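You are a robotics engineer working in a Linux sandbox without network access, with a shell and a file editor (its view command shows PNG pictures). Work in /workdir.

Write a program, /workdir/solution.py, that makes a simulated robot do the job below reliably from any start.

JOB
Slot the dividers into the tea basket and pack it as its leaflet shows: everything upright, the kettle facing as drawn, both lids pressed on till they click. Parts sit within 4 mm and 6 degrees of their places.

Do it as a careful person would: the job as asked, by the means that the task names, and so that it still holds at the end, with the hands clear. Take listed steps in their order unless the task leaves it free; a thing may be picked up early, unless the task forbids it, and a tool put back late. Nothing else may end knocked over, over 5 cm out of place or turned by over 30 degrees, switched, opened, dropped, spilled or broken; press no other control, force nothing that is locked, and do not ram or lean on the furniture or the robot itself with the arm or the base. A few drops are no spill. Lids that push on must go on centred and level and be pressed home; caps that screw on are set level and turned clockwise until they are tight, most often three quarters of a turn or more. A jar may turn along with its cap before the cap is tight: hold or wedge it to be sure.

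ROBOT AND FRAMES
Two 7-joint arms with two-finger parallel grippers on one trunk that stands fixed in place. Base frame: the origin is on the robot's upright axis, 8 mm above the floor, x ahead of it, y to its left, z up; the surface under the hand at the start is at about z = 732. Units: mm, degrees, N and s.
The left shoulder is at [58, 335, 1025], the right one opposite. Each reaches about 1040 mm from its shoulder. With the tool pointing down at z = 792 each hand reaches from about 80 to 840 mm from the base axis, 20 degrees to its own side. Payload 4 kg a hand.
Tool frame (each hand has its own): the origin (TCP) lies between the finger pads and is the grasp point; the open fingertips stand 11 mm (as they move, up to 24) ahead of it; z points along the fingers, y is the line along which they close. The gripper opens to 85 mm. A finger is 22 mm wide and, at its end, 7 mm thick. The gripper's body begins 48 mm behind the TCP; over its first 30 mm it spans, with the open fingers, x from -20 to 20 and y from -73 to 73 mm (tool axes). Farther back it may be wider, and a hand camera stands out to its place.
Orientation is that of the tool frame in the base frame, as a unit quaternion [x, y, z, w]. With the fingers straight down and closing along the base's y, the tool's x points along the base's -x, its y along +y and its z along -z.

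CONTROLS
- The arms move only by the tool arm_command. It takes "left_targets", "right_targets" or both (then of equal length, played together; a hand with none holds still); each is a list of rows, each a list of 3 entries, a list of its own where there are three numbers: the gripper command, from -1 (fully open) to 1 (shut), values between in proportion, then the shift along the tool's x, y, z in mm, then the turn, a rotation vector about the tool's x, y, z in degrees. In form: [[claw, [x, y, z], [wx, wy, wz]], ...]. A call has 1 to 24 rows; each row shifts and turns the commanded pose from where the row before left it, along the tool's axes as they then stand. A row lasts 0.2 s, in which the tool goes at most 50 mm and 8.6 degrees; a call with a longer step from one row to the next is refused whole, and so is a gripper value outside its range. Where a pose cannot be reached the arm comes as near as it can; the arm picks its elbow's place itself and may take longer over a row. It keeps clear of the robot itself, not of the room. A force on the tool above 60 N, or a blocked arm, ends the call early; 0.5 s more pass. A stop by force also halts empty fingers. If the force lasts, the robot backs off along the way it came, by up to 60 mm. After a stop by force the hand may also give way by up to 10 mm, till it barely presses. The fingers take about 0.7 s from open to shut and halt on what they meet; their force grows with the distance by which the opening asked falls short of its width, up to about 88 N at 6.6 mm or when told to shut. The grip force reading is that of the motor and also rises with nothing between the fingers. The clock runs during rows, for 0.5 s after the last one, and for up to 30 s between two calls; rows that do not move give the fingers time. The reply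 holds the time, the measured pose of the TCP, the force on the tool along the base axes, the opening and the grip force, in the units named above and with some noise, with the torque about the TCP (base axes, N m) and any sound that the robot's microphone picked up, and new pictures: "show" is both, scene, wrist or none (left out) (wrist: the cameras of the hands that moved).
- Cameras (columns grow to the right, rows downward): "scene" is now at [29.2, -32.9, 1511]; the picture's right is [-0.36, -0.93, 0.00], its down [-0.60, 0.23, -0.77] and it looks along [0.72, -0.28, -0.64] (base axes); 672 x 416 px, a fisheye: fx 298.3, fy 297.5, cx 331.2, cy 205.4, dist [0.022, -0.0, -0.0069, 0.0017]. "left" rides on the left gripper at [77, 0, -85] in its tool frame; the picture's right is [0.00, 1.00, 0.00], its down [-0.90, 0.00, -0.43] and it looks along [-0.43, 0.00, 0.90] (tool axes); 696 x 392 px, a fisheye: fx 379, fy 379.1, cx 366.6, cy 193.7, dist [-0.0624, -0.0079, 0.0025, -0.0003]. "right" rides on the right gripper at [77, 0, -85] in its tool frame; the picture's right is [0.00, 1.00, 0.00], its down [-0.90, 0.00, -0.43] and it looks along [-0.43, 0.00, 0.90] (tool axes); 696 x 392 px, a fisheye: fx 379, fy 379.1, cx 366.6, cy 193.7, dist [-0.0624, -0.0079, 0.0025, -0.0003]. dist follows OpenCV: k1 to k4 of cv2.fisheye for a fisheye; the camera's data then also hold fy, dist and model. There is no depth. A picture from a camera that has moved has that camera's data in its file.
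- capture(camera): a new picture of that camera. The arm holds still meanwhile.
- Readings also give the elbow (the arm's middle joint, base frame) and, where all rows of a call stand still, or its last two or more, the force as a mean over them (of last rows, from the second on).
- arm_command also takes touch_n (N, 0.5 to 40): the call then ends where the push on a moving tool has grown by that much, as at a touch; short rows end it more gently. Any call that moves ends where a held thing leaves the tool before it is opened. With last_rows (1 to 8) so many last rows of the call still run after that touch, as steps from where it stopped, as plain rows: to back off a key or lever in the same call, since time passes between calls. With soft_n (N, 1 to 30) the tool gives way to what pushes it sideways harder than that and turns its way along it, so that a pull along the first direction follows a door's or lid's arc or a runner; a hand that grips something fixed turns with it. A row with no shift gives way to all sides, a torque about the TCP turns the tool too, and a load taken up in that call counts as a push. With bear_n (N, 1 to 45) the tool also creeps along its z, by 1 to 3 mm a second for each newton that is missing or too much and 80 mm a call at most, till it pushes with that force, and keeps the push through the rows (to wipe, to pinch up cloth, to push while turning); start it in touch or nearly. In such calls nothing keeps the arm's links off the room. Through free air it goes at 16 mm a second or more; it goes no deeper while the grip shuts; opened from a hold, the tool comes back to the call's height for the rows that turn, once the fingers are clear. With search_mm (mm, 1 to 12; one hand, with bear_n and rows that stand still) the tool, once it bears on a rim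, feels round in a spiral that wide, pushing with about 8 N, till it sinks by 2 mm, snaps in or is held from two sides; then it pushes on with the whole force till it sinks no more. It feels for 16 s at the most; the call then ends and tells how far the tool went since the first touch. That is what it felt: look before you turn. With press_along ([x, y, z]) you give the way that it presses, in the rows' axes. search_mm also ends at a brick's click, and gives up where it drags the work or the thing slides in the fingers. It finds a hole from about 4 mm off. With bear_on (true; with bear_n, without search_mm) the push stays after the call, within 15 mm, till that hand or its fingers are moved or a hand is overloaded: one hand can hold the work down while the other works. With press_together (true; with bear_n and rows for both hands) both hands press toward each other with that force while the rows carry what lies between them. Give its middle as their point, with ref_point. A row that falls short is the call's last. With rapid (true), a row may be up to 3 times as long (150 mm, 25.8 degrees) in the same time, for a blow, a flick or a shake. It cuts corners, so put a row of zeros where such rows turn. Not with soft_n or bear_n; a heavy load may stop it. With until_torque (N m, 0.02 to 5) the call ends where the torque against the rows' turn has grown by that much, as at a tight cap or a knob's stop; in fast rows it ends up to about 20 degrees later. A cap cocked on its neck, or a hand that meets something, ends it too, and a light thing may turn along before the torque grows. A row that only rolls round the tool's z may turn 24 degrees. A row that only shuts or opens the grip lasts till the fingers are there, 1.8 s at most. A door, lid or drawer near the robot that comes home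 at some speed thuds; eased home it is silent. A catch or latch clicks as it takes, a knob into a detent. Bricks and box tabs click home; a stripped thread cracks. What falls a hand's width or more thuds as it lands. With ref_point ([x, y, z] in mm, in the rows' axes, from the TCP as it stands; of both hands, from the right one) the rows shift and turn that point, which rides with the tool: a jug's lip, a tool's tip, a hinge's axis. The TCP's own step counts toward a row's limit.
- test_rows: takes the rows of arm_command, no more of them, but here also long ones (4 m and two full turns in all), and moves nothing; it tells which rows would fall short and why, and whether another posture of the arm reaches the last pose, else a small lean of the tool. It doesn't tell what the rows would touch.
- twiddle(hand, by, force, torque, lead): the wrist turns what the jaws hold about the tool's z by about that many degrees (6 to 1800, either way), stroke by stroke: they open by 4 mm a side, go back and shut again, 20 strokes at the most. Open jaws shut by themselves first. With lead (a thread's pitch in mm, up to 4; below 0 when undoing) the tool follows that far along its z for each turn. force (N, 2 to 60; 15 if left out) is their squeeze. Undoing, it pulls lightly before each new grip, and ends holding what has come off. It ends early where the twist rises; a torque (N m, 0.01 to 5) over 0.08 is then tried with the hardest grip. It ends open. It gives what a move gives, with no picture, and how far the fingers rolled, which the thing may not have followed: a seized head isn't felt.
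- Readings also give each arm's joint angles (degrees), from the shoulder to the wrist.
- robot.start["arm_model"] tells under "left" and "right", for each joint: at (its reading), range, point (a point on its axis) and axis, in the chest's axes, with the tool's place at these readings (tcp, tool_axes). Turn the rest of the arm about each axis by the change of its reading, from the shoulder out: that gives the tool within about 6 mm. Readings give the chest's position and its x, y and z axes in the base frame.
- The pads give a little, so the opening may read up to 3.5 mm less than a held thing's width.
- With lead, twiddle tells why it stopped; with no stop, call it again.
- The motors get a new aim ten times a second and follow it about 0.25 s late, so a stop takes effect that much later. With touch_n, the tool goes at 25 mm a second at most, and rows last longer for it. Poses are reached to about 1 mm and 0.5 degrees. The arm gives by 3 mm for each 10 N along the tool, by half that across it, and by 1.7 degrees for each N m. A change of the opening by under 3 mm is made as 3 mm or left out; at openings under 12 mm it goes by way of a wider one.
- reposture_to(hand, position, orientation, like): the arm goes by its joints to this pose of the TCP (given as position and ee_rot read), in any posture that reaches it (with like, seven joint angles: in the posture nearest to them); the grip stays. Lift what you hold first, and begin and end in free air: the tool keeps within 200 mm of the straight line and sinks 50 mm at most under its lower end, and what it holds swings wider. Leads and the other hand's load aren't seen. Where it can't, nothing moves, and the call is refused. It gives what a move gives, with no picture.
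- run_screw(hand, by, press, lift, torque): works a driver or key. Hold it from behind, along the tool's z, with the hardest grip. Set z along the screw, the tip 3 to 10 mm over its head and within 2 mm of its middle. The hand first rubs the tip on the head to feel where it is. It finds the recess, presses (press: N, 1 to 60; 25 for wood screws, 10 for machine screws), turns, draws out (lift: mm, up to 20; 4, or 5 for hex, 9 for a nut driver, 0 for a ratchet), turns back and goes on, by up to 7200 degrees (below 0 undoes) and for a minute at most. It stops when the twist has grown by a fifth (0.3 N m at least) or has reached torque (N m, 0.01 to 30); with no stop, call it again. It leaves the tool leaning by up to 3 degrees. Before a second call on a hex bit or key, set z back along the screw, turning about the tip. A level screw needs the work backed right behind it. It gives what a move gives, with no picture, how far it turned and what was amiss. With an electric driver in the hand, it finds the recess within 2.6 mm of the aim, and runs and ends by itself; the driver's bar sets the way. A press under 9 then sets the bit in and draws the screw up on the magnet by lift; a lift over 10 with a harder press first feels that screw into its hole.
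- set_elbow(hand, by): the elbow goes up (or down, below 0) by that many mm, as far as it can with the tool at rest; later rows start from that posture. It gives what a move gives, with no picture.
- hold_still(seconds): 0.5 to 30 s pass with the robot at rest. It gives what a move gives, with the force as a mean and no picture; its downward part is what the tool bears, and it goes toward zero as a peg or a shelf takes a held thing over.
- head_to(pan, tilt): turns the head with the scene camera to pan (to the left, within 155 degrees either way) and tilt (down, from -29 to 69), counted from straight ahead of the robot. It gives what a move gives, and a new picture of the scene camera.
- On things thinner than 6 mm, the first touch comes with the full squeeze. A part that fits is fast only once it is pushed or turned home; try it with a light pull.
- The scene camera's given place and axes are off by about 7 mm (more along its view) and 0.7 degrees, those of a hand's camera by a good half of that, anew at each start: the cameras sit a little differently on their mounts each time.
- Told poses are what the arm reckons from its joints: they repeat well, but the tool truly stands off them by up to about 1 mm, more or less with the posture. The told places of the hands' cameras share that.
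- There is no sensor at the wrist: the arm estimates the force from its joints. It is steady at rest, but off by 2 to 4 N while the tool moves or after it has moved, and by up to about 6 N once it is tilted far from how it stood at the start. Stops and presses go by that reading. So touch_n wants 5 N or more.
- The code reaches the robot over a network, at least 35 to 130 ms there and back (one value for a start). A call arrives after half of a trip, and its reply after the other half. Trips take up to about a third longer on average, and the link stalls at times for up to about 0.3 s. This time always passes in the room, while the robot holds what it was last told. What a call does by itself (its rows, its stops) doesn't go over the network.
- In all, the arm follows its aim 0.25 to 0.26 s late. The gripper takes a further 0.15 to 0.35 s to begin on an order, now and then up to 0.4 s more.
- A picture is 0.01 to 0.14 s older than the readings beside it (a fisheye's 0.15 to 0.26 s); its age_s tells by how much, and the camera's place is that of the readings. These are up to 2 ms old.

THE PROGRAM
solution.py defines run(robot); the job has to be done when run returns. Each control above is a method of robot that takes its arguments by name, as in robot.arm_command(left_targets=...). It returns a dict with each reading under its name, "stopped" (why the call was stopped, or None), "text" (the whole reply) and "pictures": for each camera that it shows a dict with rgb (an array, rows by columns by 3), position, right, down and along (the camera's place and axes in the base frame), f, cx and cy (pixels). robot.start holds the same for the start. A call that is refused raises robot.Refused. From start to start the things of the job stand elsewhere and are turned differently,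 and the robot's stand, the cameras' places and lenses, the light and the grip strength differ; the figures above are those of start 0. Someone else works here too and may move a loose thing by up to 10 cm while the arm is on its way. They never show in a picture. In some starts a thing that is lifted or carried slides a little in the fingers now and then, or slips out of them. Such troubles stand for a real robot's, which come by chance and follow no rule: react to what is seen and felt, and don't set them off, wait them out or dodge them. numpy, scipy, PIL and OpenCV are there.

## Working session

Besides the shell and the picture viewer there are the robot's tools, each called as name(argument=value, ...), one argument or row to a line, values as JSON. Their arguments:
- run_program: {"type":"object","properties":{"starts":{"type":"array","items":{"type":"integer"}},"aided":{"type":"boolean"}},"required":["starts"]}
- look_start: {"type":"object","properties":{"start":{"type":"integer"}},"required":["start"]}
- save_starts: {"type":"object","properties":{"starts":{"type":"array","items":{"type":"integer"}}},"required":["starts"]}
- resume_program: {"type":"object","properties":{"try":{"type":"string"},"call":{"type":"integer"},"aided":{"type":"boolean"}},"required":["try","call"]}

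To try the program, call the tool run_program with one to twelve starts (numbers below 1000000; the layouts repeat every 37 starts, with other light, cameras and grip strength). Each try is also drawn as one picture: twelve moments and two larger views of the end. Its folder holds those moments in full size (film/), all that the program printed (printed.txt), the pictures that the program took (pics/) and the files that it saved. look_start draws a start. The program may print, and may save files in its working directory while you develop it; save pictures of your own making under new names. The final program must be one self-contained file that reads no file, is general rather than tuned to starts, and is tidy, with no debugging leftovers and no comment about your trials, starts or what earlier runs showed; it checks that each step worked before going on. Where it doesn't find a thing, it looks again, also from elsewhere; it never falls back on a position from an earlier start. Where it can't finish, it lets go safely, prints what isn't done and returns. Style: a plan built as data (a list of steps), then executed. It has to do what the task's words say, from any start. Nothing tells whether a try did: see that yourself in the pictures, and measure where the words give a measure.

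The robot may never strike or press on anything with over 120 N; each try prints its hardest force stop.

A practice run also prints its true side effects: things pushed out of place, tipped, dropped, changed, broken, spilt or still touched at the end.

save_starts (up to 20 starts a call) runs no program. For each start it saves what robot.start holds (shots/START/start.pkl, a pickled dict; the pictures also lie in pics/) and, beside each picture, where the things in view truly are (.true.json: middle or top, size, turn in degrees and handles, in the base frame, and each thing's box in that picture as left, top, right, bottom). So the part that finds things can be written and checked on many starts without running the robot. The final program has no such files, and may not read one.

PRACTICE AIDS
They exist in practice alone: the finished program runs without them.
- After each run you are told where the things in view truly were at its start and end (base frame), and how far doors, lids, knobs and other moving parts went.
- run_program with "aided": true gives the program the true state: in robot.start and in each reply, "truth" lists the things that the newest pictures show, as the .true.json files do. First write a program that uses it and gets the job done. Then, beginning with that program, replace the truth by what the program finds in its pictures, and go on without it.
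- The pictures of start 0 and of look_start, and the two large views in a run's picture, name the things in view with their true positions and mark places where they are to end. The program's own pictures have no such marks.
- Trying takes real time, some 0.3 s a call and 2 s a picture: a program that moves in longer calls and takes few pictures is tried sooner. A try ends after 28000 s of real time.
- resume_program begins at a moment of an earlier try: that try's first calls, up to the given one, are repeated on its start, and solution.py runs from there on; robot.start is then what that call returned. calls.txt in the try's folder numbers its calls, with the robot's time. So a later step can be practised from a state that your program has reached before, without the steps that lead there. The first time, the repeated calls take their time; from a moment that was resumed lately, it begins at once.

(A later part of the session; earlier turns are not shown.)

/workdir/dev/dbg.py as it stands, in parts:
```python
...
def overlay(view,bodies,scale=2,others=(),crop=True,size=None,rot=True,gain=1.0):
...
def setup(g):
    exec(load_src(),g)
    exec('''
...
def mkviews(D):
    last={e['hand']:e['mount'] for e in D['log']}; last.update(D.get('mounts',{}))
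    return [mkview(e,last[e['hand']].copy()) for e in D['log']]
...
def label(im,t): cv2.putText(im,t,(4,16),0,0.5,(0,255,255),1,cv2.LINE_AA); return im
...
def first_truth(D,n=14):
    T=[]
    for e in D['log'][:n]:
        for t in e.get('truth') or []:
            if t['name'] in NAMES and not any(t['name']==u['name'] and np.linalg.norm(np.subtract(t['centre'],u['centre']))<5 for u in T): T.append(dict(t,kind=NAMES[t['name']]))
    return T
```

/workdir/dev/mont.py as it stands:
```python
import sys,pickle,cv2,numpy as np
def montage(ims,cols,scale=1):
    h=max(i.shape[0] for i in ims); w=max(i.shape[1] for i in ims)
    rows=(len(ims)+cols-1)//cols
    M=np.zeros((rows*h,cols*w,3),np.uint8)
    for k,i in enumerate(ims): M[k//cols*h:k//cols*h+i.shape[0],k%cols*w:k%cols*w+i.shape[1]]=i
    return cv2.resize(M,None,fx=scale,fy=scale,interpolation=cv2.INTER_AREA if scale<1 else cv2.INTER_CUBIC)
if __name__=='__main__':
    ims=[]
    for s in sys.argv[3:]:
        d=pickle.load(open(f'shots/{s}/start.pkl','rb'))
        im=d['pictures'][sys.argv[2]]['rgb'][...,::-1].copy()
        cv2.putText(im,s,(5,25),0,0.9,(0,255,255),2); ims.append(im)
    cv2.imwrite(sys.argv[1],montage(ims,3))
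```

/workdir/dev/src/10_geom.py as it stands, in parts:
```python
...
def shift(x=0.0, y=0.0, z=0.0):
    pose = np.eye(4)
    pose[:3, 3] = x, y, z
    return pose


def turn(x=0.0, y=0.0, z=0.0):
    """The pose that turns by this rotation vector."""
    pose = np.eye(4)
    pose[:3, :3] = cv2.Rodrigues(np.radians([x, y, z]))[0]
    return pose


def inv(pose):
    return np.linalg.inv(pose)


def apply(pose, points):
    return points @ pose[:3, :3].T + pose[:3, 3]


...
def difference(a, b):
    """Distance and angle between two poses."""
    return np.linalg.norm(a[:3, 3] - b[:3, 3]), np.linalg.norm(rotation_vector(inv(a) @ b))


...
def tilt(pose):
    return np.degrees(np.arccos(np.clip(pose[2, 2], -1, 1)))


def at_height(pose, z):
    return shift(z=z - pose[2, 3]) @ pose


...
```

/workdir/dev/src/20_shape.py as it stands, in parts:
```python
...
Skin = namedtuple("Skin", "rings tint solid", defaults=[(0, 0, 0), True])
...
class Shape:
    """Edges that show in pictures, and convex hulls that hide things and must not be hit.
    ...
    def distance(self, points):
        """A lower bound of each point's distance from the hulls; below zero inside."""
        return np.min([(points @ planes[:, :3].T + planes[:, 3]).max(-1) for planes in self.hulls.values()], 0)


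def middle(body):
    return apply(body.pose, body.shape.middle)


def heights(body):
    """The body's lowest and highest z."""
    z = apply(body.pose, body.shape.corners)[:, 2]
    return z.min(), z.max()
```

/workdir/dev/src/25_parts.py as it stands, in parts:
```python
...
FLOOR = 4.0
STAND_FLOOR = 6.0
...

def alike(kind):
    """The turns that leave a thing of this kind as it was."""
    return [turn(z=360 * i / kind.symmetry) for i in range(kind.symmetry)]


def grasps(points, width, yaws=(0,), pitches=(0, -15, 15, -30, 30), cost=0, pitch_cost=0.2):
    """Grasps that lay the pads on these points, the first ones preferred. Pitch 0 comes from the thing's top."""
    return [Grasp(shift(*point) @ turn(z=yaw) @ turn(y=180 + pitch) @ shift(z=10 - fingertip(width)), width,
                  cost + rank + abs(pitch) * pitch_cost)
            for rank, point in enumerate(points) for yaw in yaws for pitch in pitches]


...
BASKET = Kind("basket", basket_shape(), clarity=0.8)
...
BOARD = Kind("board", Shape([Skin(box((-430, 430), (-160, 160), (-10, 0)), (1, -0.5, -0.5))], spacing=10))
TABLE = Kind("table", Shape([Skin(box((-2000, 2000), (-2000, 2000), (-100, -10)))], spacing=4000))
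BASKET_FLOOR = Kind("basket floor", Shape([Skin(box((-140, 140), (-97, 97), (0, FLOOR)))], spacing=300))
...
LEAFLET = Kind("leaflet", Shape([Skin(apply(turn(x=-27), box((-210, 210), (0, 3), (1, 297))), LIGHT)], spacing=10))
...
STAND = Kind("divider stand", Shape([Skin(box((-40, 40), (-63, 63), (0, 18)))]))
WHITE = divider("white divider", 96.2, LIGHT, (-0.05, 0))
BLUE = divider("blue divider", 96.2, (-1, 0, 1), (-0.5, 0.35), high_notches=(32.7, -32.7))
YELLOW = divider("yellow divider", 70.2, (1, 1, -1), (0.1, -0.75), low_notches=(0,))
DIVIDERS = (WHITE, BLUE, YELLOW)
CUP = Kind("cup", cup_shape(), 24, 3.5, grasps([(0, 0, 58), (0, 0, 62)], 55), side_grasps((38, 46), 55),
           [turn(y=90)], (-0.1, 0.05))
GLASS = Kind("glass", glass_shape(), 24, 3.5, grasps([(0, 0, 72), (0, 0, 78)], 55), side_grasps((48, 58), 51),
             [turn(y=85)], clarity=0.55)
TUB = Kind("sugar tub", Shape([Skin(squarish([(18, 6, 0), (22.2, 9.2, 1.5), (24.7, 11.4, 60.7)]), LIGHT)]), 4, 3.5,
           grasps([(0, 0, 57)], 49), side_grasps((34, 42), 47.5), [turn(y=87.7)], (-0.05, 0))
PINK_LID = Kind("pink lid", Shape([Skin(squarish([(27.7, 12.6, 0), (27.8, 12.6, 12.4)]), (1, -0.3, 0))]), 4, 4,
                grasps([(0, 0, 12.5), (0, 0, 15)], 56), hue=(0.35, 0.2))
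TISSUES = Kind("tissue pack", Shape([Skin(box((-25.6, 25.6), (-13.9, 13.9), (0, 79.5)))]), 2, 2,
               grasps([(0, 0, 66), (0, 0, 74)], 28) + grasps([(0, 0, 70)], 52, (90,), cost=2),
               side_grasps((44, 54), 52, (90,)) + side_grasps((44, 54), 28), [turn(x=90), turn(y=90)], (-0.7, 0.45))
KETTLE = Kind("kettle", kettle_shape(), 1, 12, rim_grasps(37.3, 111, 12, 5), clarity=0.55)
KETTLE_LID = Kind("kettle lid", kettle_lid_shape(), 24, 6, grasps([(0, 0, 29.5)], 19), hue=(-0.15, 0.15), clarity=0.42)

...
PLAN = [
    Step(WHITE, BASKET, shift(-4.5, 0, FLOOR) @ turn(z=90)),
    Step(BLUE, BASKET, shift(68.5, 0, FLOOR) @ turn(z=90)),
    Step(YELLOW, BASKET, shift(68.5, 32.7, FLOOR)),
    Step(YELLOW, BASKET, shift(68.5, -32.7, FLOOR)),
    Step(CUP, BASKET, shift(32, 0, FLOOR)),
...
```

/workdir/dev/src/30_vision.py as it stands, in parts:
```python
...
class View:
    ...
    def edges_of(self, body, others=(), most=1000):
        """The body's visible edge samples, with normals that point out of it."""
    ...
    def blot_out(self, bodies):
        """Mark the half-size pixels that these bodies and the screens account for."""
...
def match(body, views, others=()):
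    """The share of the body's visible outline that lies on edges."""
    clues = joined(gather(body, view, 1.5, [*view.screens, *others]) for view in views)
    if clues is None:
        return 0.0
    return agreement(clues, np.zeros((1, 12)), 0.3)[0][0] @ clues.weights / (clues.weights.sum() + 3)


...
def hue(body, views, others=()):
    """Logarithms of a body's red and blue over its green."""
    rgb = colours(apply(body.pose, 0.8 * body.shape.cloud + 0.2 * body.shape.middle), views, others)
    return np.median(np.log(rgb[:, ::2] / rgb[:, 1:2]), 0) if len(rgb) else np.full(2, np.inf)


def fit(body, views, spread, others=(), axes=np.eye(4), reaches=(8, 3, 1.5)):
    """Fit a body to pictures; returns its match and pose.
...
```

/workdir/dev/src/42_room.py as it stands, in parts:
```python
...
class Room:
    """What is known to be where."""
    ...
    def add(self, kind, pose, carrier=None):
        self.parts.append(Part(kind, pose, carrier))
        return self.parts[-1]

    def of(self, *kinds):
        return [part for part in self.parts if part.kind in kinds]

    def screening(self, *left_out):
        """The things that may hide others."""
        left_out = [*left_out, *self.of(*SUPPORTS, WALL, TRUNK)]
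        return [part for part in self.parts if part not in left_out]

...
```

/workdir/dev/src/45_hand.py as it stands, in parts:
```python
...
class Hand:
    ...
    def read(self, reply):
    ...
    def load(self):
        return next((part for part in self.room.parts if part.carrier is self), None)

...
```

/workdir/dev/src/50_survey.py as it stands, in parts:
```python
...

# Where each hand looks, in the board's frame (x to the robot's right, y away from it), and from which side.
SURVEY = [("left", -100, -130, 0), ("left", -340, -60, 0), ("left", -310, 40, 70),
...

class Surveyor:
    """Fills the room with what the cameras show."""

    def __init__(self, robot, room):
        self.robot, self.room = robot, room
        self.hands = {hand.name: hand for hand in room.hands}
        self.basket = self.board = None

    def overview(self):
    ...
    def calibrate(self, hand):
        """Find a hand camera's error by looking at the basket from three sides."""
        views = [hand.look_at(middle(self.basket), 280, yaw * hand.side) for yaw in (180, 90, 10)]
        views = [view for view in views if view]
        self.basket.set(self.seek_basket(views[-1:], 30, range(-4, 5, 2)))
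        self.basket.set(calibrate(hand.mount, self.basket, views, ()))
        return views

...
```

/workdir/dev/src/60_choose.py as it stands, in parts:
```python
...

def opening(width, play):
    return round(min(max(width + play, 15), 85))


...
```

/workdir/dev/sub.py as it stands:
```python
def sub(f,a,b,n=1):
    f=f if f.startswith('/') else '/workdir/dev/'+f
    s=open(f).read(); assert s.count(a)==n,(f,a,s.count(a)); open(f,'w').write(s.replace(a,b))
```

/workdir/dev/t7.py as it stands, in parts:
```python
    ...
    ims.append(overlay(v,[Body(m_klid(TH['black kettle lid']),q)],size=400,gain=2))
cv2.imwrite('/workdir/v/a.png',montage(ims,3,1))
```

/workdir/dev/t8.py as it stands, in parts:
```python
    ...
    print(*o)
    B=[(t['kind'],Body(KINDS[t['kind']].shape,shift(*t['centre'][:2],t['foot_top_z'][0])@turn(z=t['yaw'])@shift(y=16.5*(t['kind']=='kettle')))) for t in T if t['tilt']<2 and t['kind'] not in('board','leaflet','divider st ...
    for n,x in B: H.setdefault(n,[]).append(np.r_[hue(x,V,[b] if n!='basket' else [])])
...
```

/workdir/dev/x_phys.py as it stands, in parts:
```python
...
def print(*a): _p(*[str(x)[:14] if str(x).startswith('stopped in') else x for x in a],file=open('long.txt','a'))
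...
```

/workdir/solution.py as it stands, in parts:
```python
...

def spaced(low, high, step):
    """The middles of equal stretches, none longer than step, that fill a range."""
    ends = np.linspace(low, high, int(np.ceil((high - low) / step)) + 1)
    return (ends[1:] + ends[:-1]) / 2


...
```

```bash
cd /workdir/dev; python - <<'EOF'
from sub import sub
P='src/25_parts.py'
sub(P,"LIGHT, (0, 0))","LIGHT, (-0.05, 0))"); sub(P,"(-0.7, 0.35)","(-0.5, 0.35)"); sub(P,"(0.1, -0.9)","(0.1, -0.75)")
sub(P,"[turn(y=90)], (0, 0))","[turn(y=90)], (-0.1, 0.05))"); sub(P,"[turn(y=87.7)], (0, 0))","[turn(y=87.7)], (-0.05, 0))")
sub(P,"hue=(0.5, 0.1)","hue=(0.35, 0.2)"); sub(P,"(-0.8, 0.45)","(-0.7, 0.45)"); sub(P,"hue=(0, 0.1)","hue=(-0.15, 0.15)")
EOF
cat > src/48_find.py <<'EOF'
# ---------------------------------------------------------------- finding things in pictures

Find = namedtuple("Find", "score kind pose")

LEVEL = (4, 4, 0, 0, 0, 4)
LOOSE = (4, 4, 4, 6, 6, 6)
SURE, LIKELY = 0.72, 0.45


def spaced(low, high, step):
    """The middles of equal stretches, none longer than step, that fill a range."""
    ends = np.linspace(low, high, int(np.ceil((high - low) / step)) + 1)
    return (ends[1:] + ends[:-1]) / 2


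def laid(shape, pose, point):
    """The pose moved so that the shape's middle is over the point and its lowest corner level with it."""
    body = Body(shape, pose)
    return shift(*point - np.r_[middle(body)[:2], heights(body)[0]]) @ pose


def search(shape, poses, views, reach, spread, others=(), reaches=(8, 3, 1.5), keep=3):
    """The best fits of a shape that start within reach of one of the poses, as (match, pose)."""
    starts = []
    for _, pose in sorted((scan(Body(shape, pose), views, reach) for pose in poses), key=lambda found: -found[0]):
        if len(starts) < keep and all(np.any(np.array(difference(pose, start)) > (12, 20)) for start in starts):
            starts.append(pose)
    return sorted((fit(Body(shape, pose), views, spread, others, reaches=reaches) for pose in starts),
                  key=lambda found: -found[0])


def yaws(symmetry):
    return [turn(z=yaw) for yaw in np.arange(0, 360 / symmetry, 15)]


def stances(kind, room, stage):
    """Poses from which to seek a kind of thing: stage 0 stands on the board, 1 beside it or on its edge, 2 lies."""
    board, basket = room.of(BOARD)[0].pose, room.of(BASKET)[0].pose
    xs, ys = spaced(-430, 430, 80), spaced(-160, 160, 80)
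    on_board = [board @ shift(x, y) for x in xs for y in ys]
    on_board = [spot for spot in on_board if (np.abs((inv(basket) @ spot)[:2, 3]) > (125, 80)).any()]
    beside = [board @ shift(x, y, -10) for x in [*xs, 470, 550] for y in [-200, *ys, 200] if x > 430 or abs(y) > 160]
    inside = [basket @ shift(x, y, FLOOR) for x in spaced(-120, 120, 80) for y in (-40, 40)]
    edges = ([board @ shift(x, 160 * side, -10) @ turn(z=90 * side) for x in xs for side in (1, -1)]
             + [board @ shift(430, y, -10) for y in ys])
    if stage == 0 and kind in DIVIDERS:
        return [board @ shift(x, 0, STAND_FLOOR) @ turn(z=90) for x in xs[:3]]
    upright, lying = yaws(kind.symmetry), [yaw @ rest for yaw in yaws(1) for rest in kind.rests]
    choices = [[(on_board, upright)], [(beside + inside, upright), (edges, [turn(y=16) @ yaw for yaw in upright])],
               [(beside + on_board + inside, lying)]]
    return [laid(kind.shape, spot @ attitude, spot[:3, 3])
            for spots, attitudes in choices[stage] for spot in spots for attitude in attitudes]


def overlaps(body, others):
    points = apply(body.pose, body.shape.cloud)
    return any(np.mean(other.shape.distance(apply(inv(other.pose), points)) < -2) > 0.04 for other in others)


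def rate(kind, pose, views, room, others):
    """How surely a thing of this kind is at this pose: about 1 for certain, 0 where it can't be."""
    body = Body(kind.shape, pose)
    if kind.hue and np.linalg.norm(hue(body, views, others) - kind.hue) > 0.36 or overlaps(body, others):
        return 0.0
    return match(body, views, others) / kind.clarity


def settled(kind, pose, views, room, others):
    """The pose refitted flat on what is under it, if it is nearly so."""
    body = Body(kind.shape, pose)
    centre = middle(body)
    ground = room.ground(centre)
    for rest in (np.eye(4), *kind.rests):
        for spin in alike(kind):
            down, wanted = pose[2, :3], (rest @ spin)[2, :3]
            if down @ wanted > np.cos(np.radians(6)) and abs(heights(body)[0] - ground) < 5:
                flat = pose @ turn(*np.degrees(np.cross(wanted, down)))
                return fit(Body(kind.shape, laid(kind.shape, flat, np.r_[centre[:2], ground])), views, LEVEL, others,
                           reaches=(3, 1.5))[1]
    return pose


def seek(kind, poses, views, room, keep=4):
    """Finds of a kind of thing that start from these poses, best first."""
    others, finds = room.screening(), []
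    for _, pose in search(kind.shape, poses, views, 44, LEVEL if kind in DIVIDERS else LOOSE, others, keep=keep):
        pose = settled(kind, pose, views, room, others)
        finds.append(Find(rate(kind, pose, views, room, others), kind, pose))
    return sorted(finds, key=lambda find: -find.score)


EOF
python - <<'EOF'
import re
s=open('/workdir/dev/src/50_survey.py').read()
a=s.index('LEVEL = '); b=s.index('# Where each hand'); s=s[:a]+s[b:]
a=s.index('def spaced'); b=s.index('class Surveyor'); s=s[:a]+s[b:]
open('/workdir/dev/src/50_survey.py','w').write(s)
s=open('/workdir/dev/src/60_choose.py').read()
a=s.index('def alike'); b=s.index('def opening'); f=s[a:b]; open('/workdir/dev/src/60_choose.py','w').write(s[:a]+s[b:])
s=open('/workdir/dev/src/25_parts.py').read(); s=s.replace('def grasps(',f+'def grasps(',1); open('/workdir/dev/src/25_parts.py','w').write(s)
EOF
cat > t9.py <<'EOF'
from dbg import *
setup(globals())
import collections
def prepare(r):
    D=pickle.load(open(r+'/log.pkl','rb')); T=first_truth(D); D['log']=D['log'][:14]; V=mkviews(D); P=dict(D['parts'][::-1])
    for hn in('left','right'):
        vs=[v for v in V if v.hand==hn]; m=np.eye(4)
        for v in vs: v.mount=m
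        q=calibrate(m,Body(BASKET.shape,P['basket']),vs[:3],())
    room=Room(); b=room.add(BASKET,q); room.add(BASKET_FLOOR,q,b)
    bd=room.add(BOARD,fit(Body(BOARD.shape,at_height(P['board'],q[2,3])),V,(5,5,0,0,0,1),[b])[1]); room.add(TABLE,bd.pose,bd)
    room.add(LEAFLET,fit(Body(LEAFLET.shape,P['leaflet']),V,(10,10,0,0,0,2),[b],reaches=(20,8,3))[1])
    return D,T,V,room
def err(f,T):
    c=middle(Body(f.kind.shape,f.pose)); t=min(T,key=lambda t:np.linalg.norm(t['centre']-c)+99*(t['kind']=='board'))
    d=np.linalg.norm(t['centre']-c)
    return ('ok%.0f/%.0f'%(d,tilt(f.pose)-t['tilt']) if t['kind']==f.kind.name and d<12 else 'X'+(t['kind'][:4] if d<30 else ''))
if __name__=='__main__':
  for r in sys.argv[1:]:
    D,T,V,room=prepare('/workdir/runs/'+r); t0=time.time()
    missing=[s.kind for s in PLAN]; print(r)
    for stage in range(3):
        for v in V: v.blot_out(room.screening())
        finds=[]
        for k in dict.fromkeys(missing):
            F=seek(k,stances(k,room,stage),V,room); finds+=F
            if F: print('  %d %s:'%(stage,k.name[:10]),*['%.2f%s'%(f.score,err(f,T)) for f in F if f.score>0.35 or err(f,T)[0]=='o'],end=';')
        for f in sorted(finds,key=lambda f:-f.score):
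            if f.kind in missing and f.score>0.3 and rate(f.kind,f.pose,V,room,room.screening())>SURE: room.add(f.kind,f.pose); missing.remove(f.kind)
        print(' t%.0f'%(time.time()-t0))
        if not missing: break
    if missing: print('  MISSING',[k.name for k in missing])
EOF
export OMP_NUM_THREADS=1 OPENBLAS_NUM_THREADS=1; (python t9.py 015_start0 015_start3 015_start5 > o1.txt 2>&1 & python t9.py 015_start8 015_start14 015_start31 > o2.txt 2>&1; wait); cat o1.txt o2.txt
```

```text
015_start0
  0 white divi: 0.56ok1/0;  0 blue divid: 0.59ok1/0;  0 yellow div: 0.53ok1/0;  0 cup: 1.06ok0/0;  0 sugar tub: 0.90ok1/0 0.45Xcup 0.45Xcup;  0 pink lid: 1.08ok1/0;  0 tissue pac:;  0 glass: 1.09ok1/0 1.06ok1/0 0.43Xcup;  0 kettle: 0.86ok2/0 0.65Xkett 0.64X 0.61X;  0 kettle lid: 0.98ok1/0; t40
  1 blue divid:;  1 yellow div:;  1 cup: 0.42ok12/-70;  1 tissue pac: 0.93ok1/-1 0.93ok1/-1; t58
  2 cup: 0.95ok2/1 0.95ok2/1 0.46ok4/-5 0.38ok8/2; t80
  MISSING ['blue divider', 'yellow divider']
015_start3
  0 white divi: 0.54ok0/0;  0 blue divid: 0.60ok1/0;  0 yellow div: 0.58ok1/0;  0 cup: 1.01ok1/0 0.93ok1/0 0.41Xsuga;  0 sugar tub: 1.08ok0/0 0.40Xcup 0.38Xcup;  0 pink lid: 0.99ok2/-0 0.39ok6/-4;  0 tissue pac:;  0 glass: 0.95ok1/0;  0 kettle: 0.92ok1/0 0.72Xkett 0.70Xkett 0.68X;  0 kettle lid: 0.92ok1/0; t35
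  1 blue divid:;  1 yellow div:;  1 tissue pac:;  1 glass: 0.23ok7/-62; t49
  2 tissue pac: 0.92ok1/0 0.92ok1/-0 0.44Xtiss 0.44Xtiss;  2 glass: 0.38Xtiss; t75
  MISSING ['blue divider', 'yellow divider', 'yellow divider', 'glass']
015_start5
  0 white divi: 0.59ok1/0;  0 blue divid: 0.59ok1/0;  0 yellow div: 0.53ok1/0;  0 cup: 1.01ok1/0 0.99ok1/0;  0 sugar tub: 0.48Xcup 0.47Xcup 0.46Xcup;  0 pink lid: 1.02ok1/0 1.01ok1/0 1.01ok1/0;  0 tissue pac: 0.85ok1/0;  0 glass: 0.97ok1/0 0.41Xcup;  0 kettle: 0.85ok1/0 0.68Xkett 0.67Xkett 0.64X;  0 kettle lid: 0.90ok1/-1 0.35X; t29
  1 blue divid:;  1 yellow div:;  1 sugar tub: 0.36ok10/-79 0.33ok11/-74 0.31ok10/-88;  1 glass:; t41
  2 sugar tub: 1.01ok1/-0 0.59ok2/-0 0.41ok11/6;  2 glass: 0.51Xblue 0.48ok1/0 0.42Xsuga; t62
  MISSING ['blue divider', 'yellow divider', 'yellow divider', 'glass']
015_start8
  0 white divi: 0.64ok1/0;  0 blue divid: 0.66ok1/0;  0 yellow div: 0.51ok1/0;  0 cup: 0.90ok1/0 0.83ok1/0;  0 sugar tub: 0.83ok1/0 0.43Xcup 0.41Xcup 0.40Xcup;  0 pink lid: 0.64ok1/0 0.64ok1/0;  0 tissue pac: 0.76ok1/0 0.76ok1/0;  0 glass: 0.42Xcup 0.37Xcup;  0 kettle: 0.87ok2/0 0.69Xkett 0.68Xkett 0.63X;  0 kettle lid: 0.80ok1/0; t41
  1 yellow div:;  1 glass:; t47
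  2 glass: 0.42ok3/-0 0.38Xyell 0.37ok6/0 0.37ok2/0; t62
  MISSING ['yellow divider', 'yellow divider', 'glass', 'glass']
015_start14
  0 white divi: 0.63ok1/0;  0 blue divid: 0.66ok1/0;  0 yellow div: 0.60ok1/0;  0 cup: 1.07ok1/0 0.38Xglas;  0 sugar tub: 0.95ok1/0 0.46Xcup 0.46Xcup 0.44Xcup;  0 pink lid:;  0 tissue pac:;  0 glass: 1.14ok1/0 1.07ok1/0;  0 kettle: 0.90ok2/0 0.68Xkett 0.65X 0.62Xkett;  0 kettle lid: 1.08ok1/-0; t41
  1 yellow div:;  1 cup: 0.26ok12/-89;  1 pink lid: 1.05ok1/1 1.05ok1/1 1.05ok1/1 1.05ok1/1;  1 tissue pac:; t54
  2 cup: 0.94ok2/1 0.94ok2/1;  2 tissue pac: 0.95ok1/0 0.95ok1/0 0.95ok1/-0; t89
  MISSING ['yellow divider']
015_start31
  0 white divi: 0.55ok3/0;  0 blue divid: 0.62ok2/0;  0 yellow div: 0.57ok2/0;  0 cup: 1.00ok1/0;  0 sugar tub: 0.45Xcup 0.41Xcup;  0 pink lid: 1.10ok1/1 1.10ok1/1 1.09ok1/1;  0 tissue pac: 0.94ok1/0 0.94ok1/0 0.94ok1/0;  0 glass: 0.98ok1/0;  0 kettle: 0.75ok0/0 0.60Xkett 0.58Xkett 0.58Xkett;  0 kettle lid: 0.71ok2/0; t26
  1 yellow div:;  1 cup: 0.41Xcup;  1 sugar tub: 1.10ok1/-0 0.92ok2/-3 0.34ok5/-0 0.30ok8/-16;  1 glass:;  1 kettle lid: 0.71ok2/0 0.46Xglas 0.41Xcup 0.39ok11/2; t35
  2 cup: 1.02ok2/1 1.02ok2/1 1.02ok2/1 0.36ok8/-0;  2 glass: 0.56ok1/-0 0.39Xcup 0.39Xcup; t61
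  MISSING ['yellow divider', 'glass', 'kettle lid']
```

```bash
cd /workdir/dev; cat > t10.py <<'EOF'
from t9 import *
ims=[]
for r in ('015_start3','015_start8','015_start10'):
    D,T,V,room=prepare('/workdir/runs/'+r)
    t=[t for t in T if t['kind']=='glass' and t['tilt']>30][0]; c=np.array(t['centre']); bd=room.of(BOARD)[0].pose
    poses=[]
    for yaw in range(0,360,12):
        q=turn(z=yaw)@turn(y=t['tilt']); poses.append(shift(*c)@q@shift(z=-42))
    for v in V: v.blot_out([])
    s,q=search(GLASS.shape,poses,V,4,LOOSE)[0]; print(r,t['tilt'],t['foot_top_z'],'%.2f'%s,apply(inv(bd),c).round(),(inv(bd)@q)[:3,2],(inv(bd)@room.of(LEAFLET)[0].pose)[:3,3].round())
    b=Body(GLASS.shape,q); vs=sorted(V,key=lambda v:-v.edges_of(b,v.screens).weights.sum())[:2]
    for v in vs:
        a=overlay(v,[b],size=380); e=Body(Shape([Skin(GLASS.shape.corners.reshape(2,-1,3))]),q)
        import dbg; c0=cv2.circle; cv2.circle=lambda *a:None; ims.append(label(overlay(v,[b],size=380),'%.2f'%match(b,[v]))); cv2.circle=c0; ims.append(a)
cv2.imwrite('/workdir/v/a.png',montage(ims,4,1))
EOF
python t10.py
```

```text
015_start3 62 [727.0, 833.0] 0.29 [356. 194.  27.] [-0.07  0.87  0.48] [171. 250. -10.]
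015_start8 85 [729.0, 801.0] 0.22 [514.  26.  14.] [ 0.99 -0.02  0.13] [157. 259. -11.]
015_start10 85 [725.0, 811.0] 0.25 [517.  60.  13.] [ 1.   -0.03  0.09] [121. 281. -11.]
```

View /workdir/v/a.png

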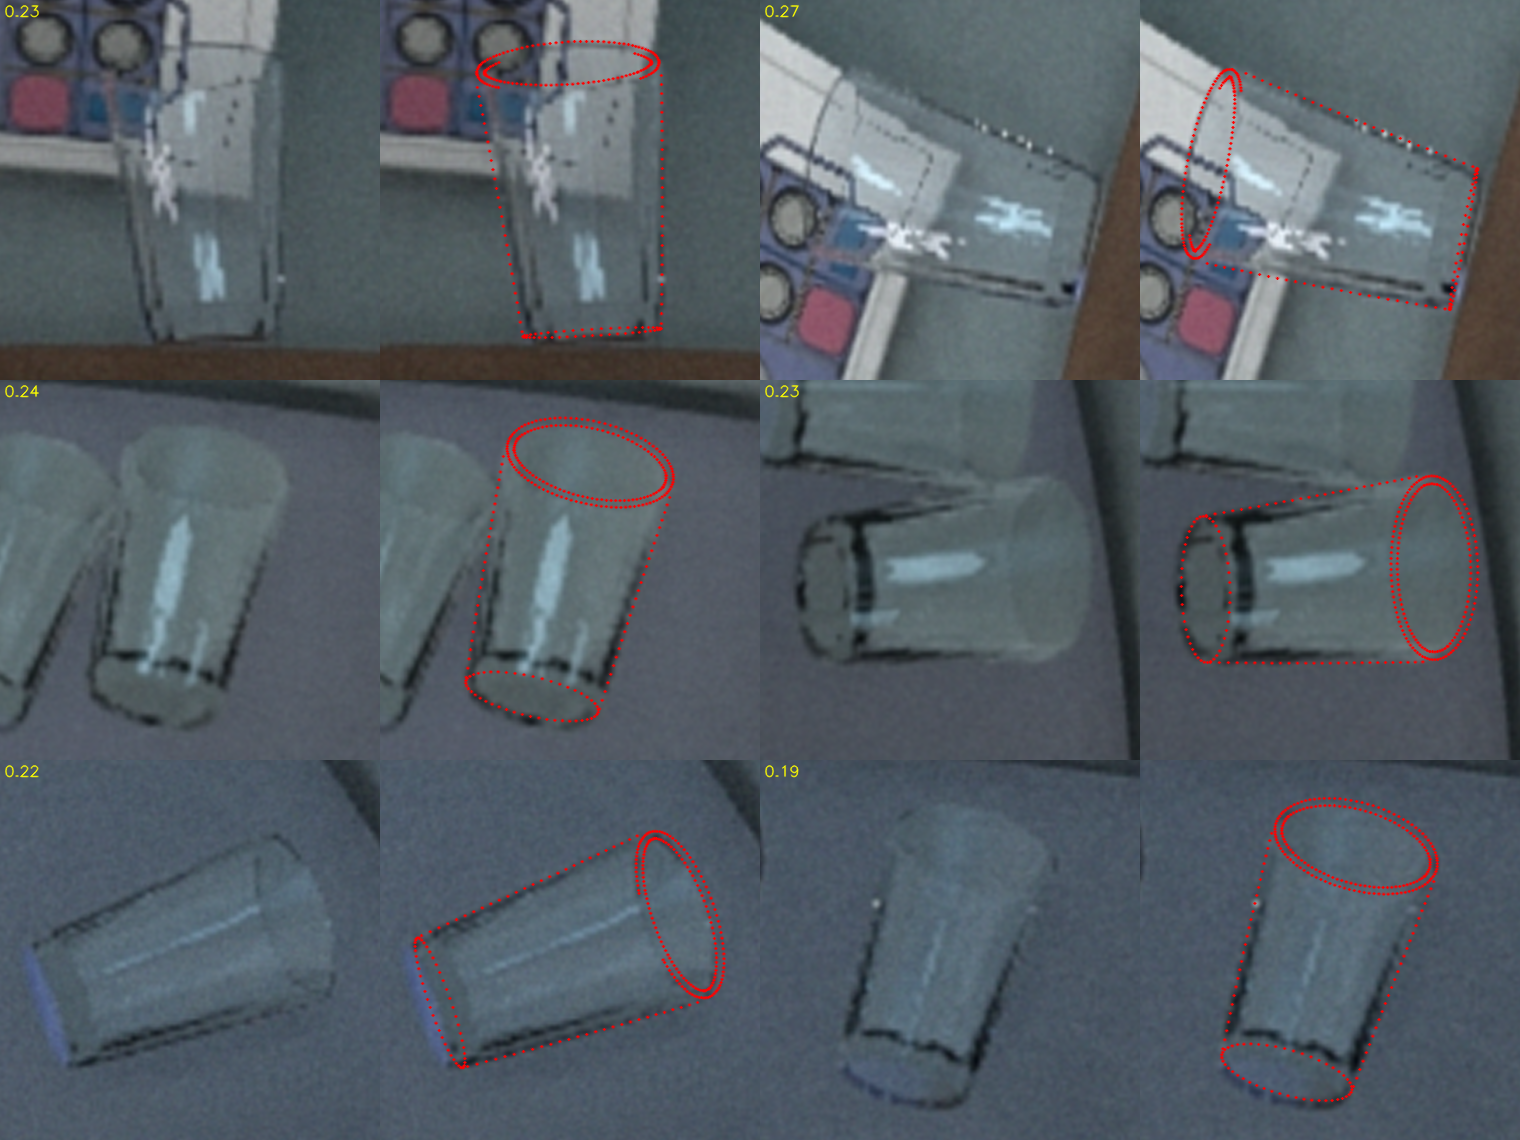

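```bash
cd /workdir; ls dev dev/src; wc -l dev/src/*.py dev/*.py
```

```text
dev:
build.sh
bundle.pkl
bundle.py
cal7.pkl
dbg.py
joint.py
kin0.py
kin1.py
lib0.py
m.py
mont.py
o1.txt
o2.txt
old
rect.py
src
sub.py
summ.py
summ.txt
t.py
t1.py
t10.py
t2.py
t3.py
t4.py
t5.py
t6.py
t7.py
t8.py
t9.py
t_arm.py
t_cal.py
t_cal2.py
t_rect.py
t_shapes.py
x_e1.py
x_geo.py
x_log.py
x_phys.py
x_survey.py

dev/src:
00_head.py
10_geom.py
20_shape.py
25_parts.py
30_vision.py
40_arm.py
42_room.py
45_hand.py
48_find.py
50_survey.py
60_choose.py
    21 dev/src/00_head.py
    84 dev/src/10_geom.py
   158 dev/src/20_shape.py
   195 dev/src/25_parts.py
   258 dev/src/30_vision.py
    88 dev/src/40_arm.py
    69 dev/src/42_room.py
   193 dev/src/45_hand.py
    91 dev/src/48_find.py
    79 dev/src/50_survey.py
    49 dev/src/60_choose.py
   104 dev/bundle.py
    39 dev/dbg.py
    89 dev/joint.py
    37 dev/kin0.py
    12 dev/kin1.py
    34 dev/lib0.py
    11 dev/m.py
    14 dev/mont.py
    25 dev/rect.py
     3 dev/sub.py
    25 dev/summ.py
     8 dev/t.py
    18 dev/t1.py
    15 dev/t10.py
    11 dev/t2.py
     8 dev/t3.py
    14 dev/t4.py
    38 dev/t5.py
    10 dev/t6.py
    11 dev/t7.py
    20 dev/t8.py
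    32 dev/t9.py
     9 dev/t_arm.py
    19 dev/t_cal.py
    15 dev/t_cal2.py
     8 dev/t_rect.py
    56 dev/t_shapes.py
    29 dev/x_e1.py
    48 dev/x_geo.py
    26 dev/x_log.py
    77 dev/x_phys.py
     8 dev/x_survey.py
  2158 total
```

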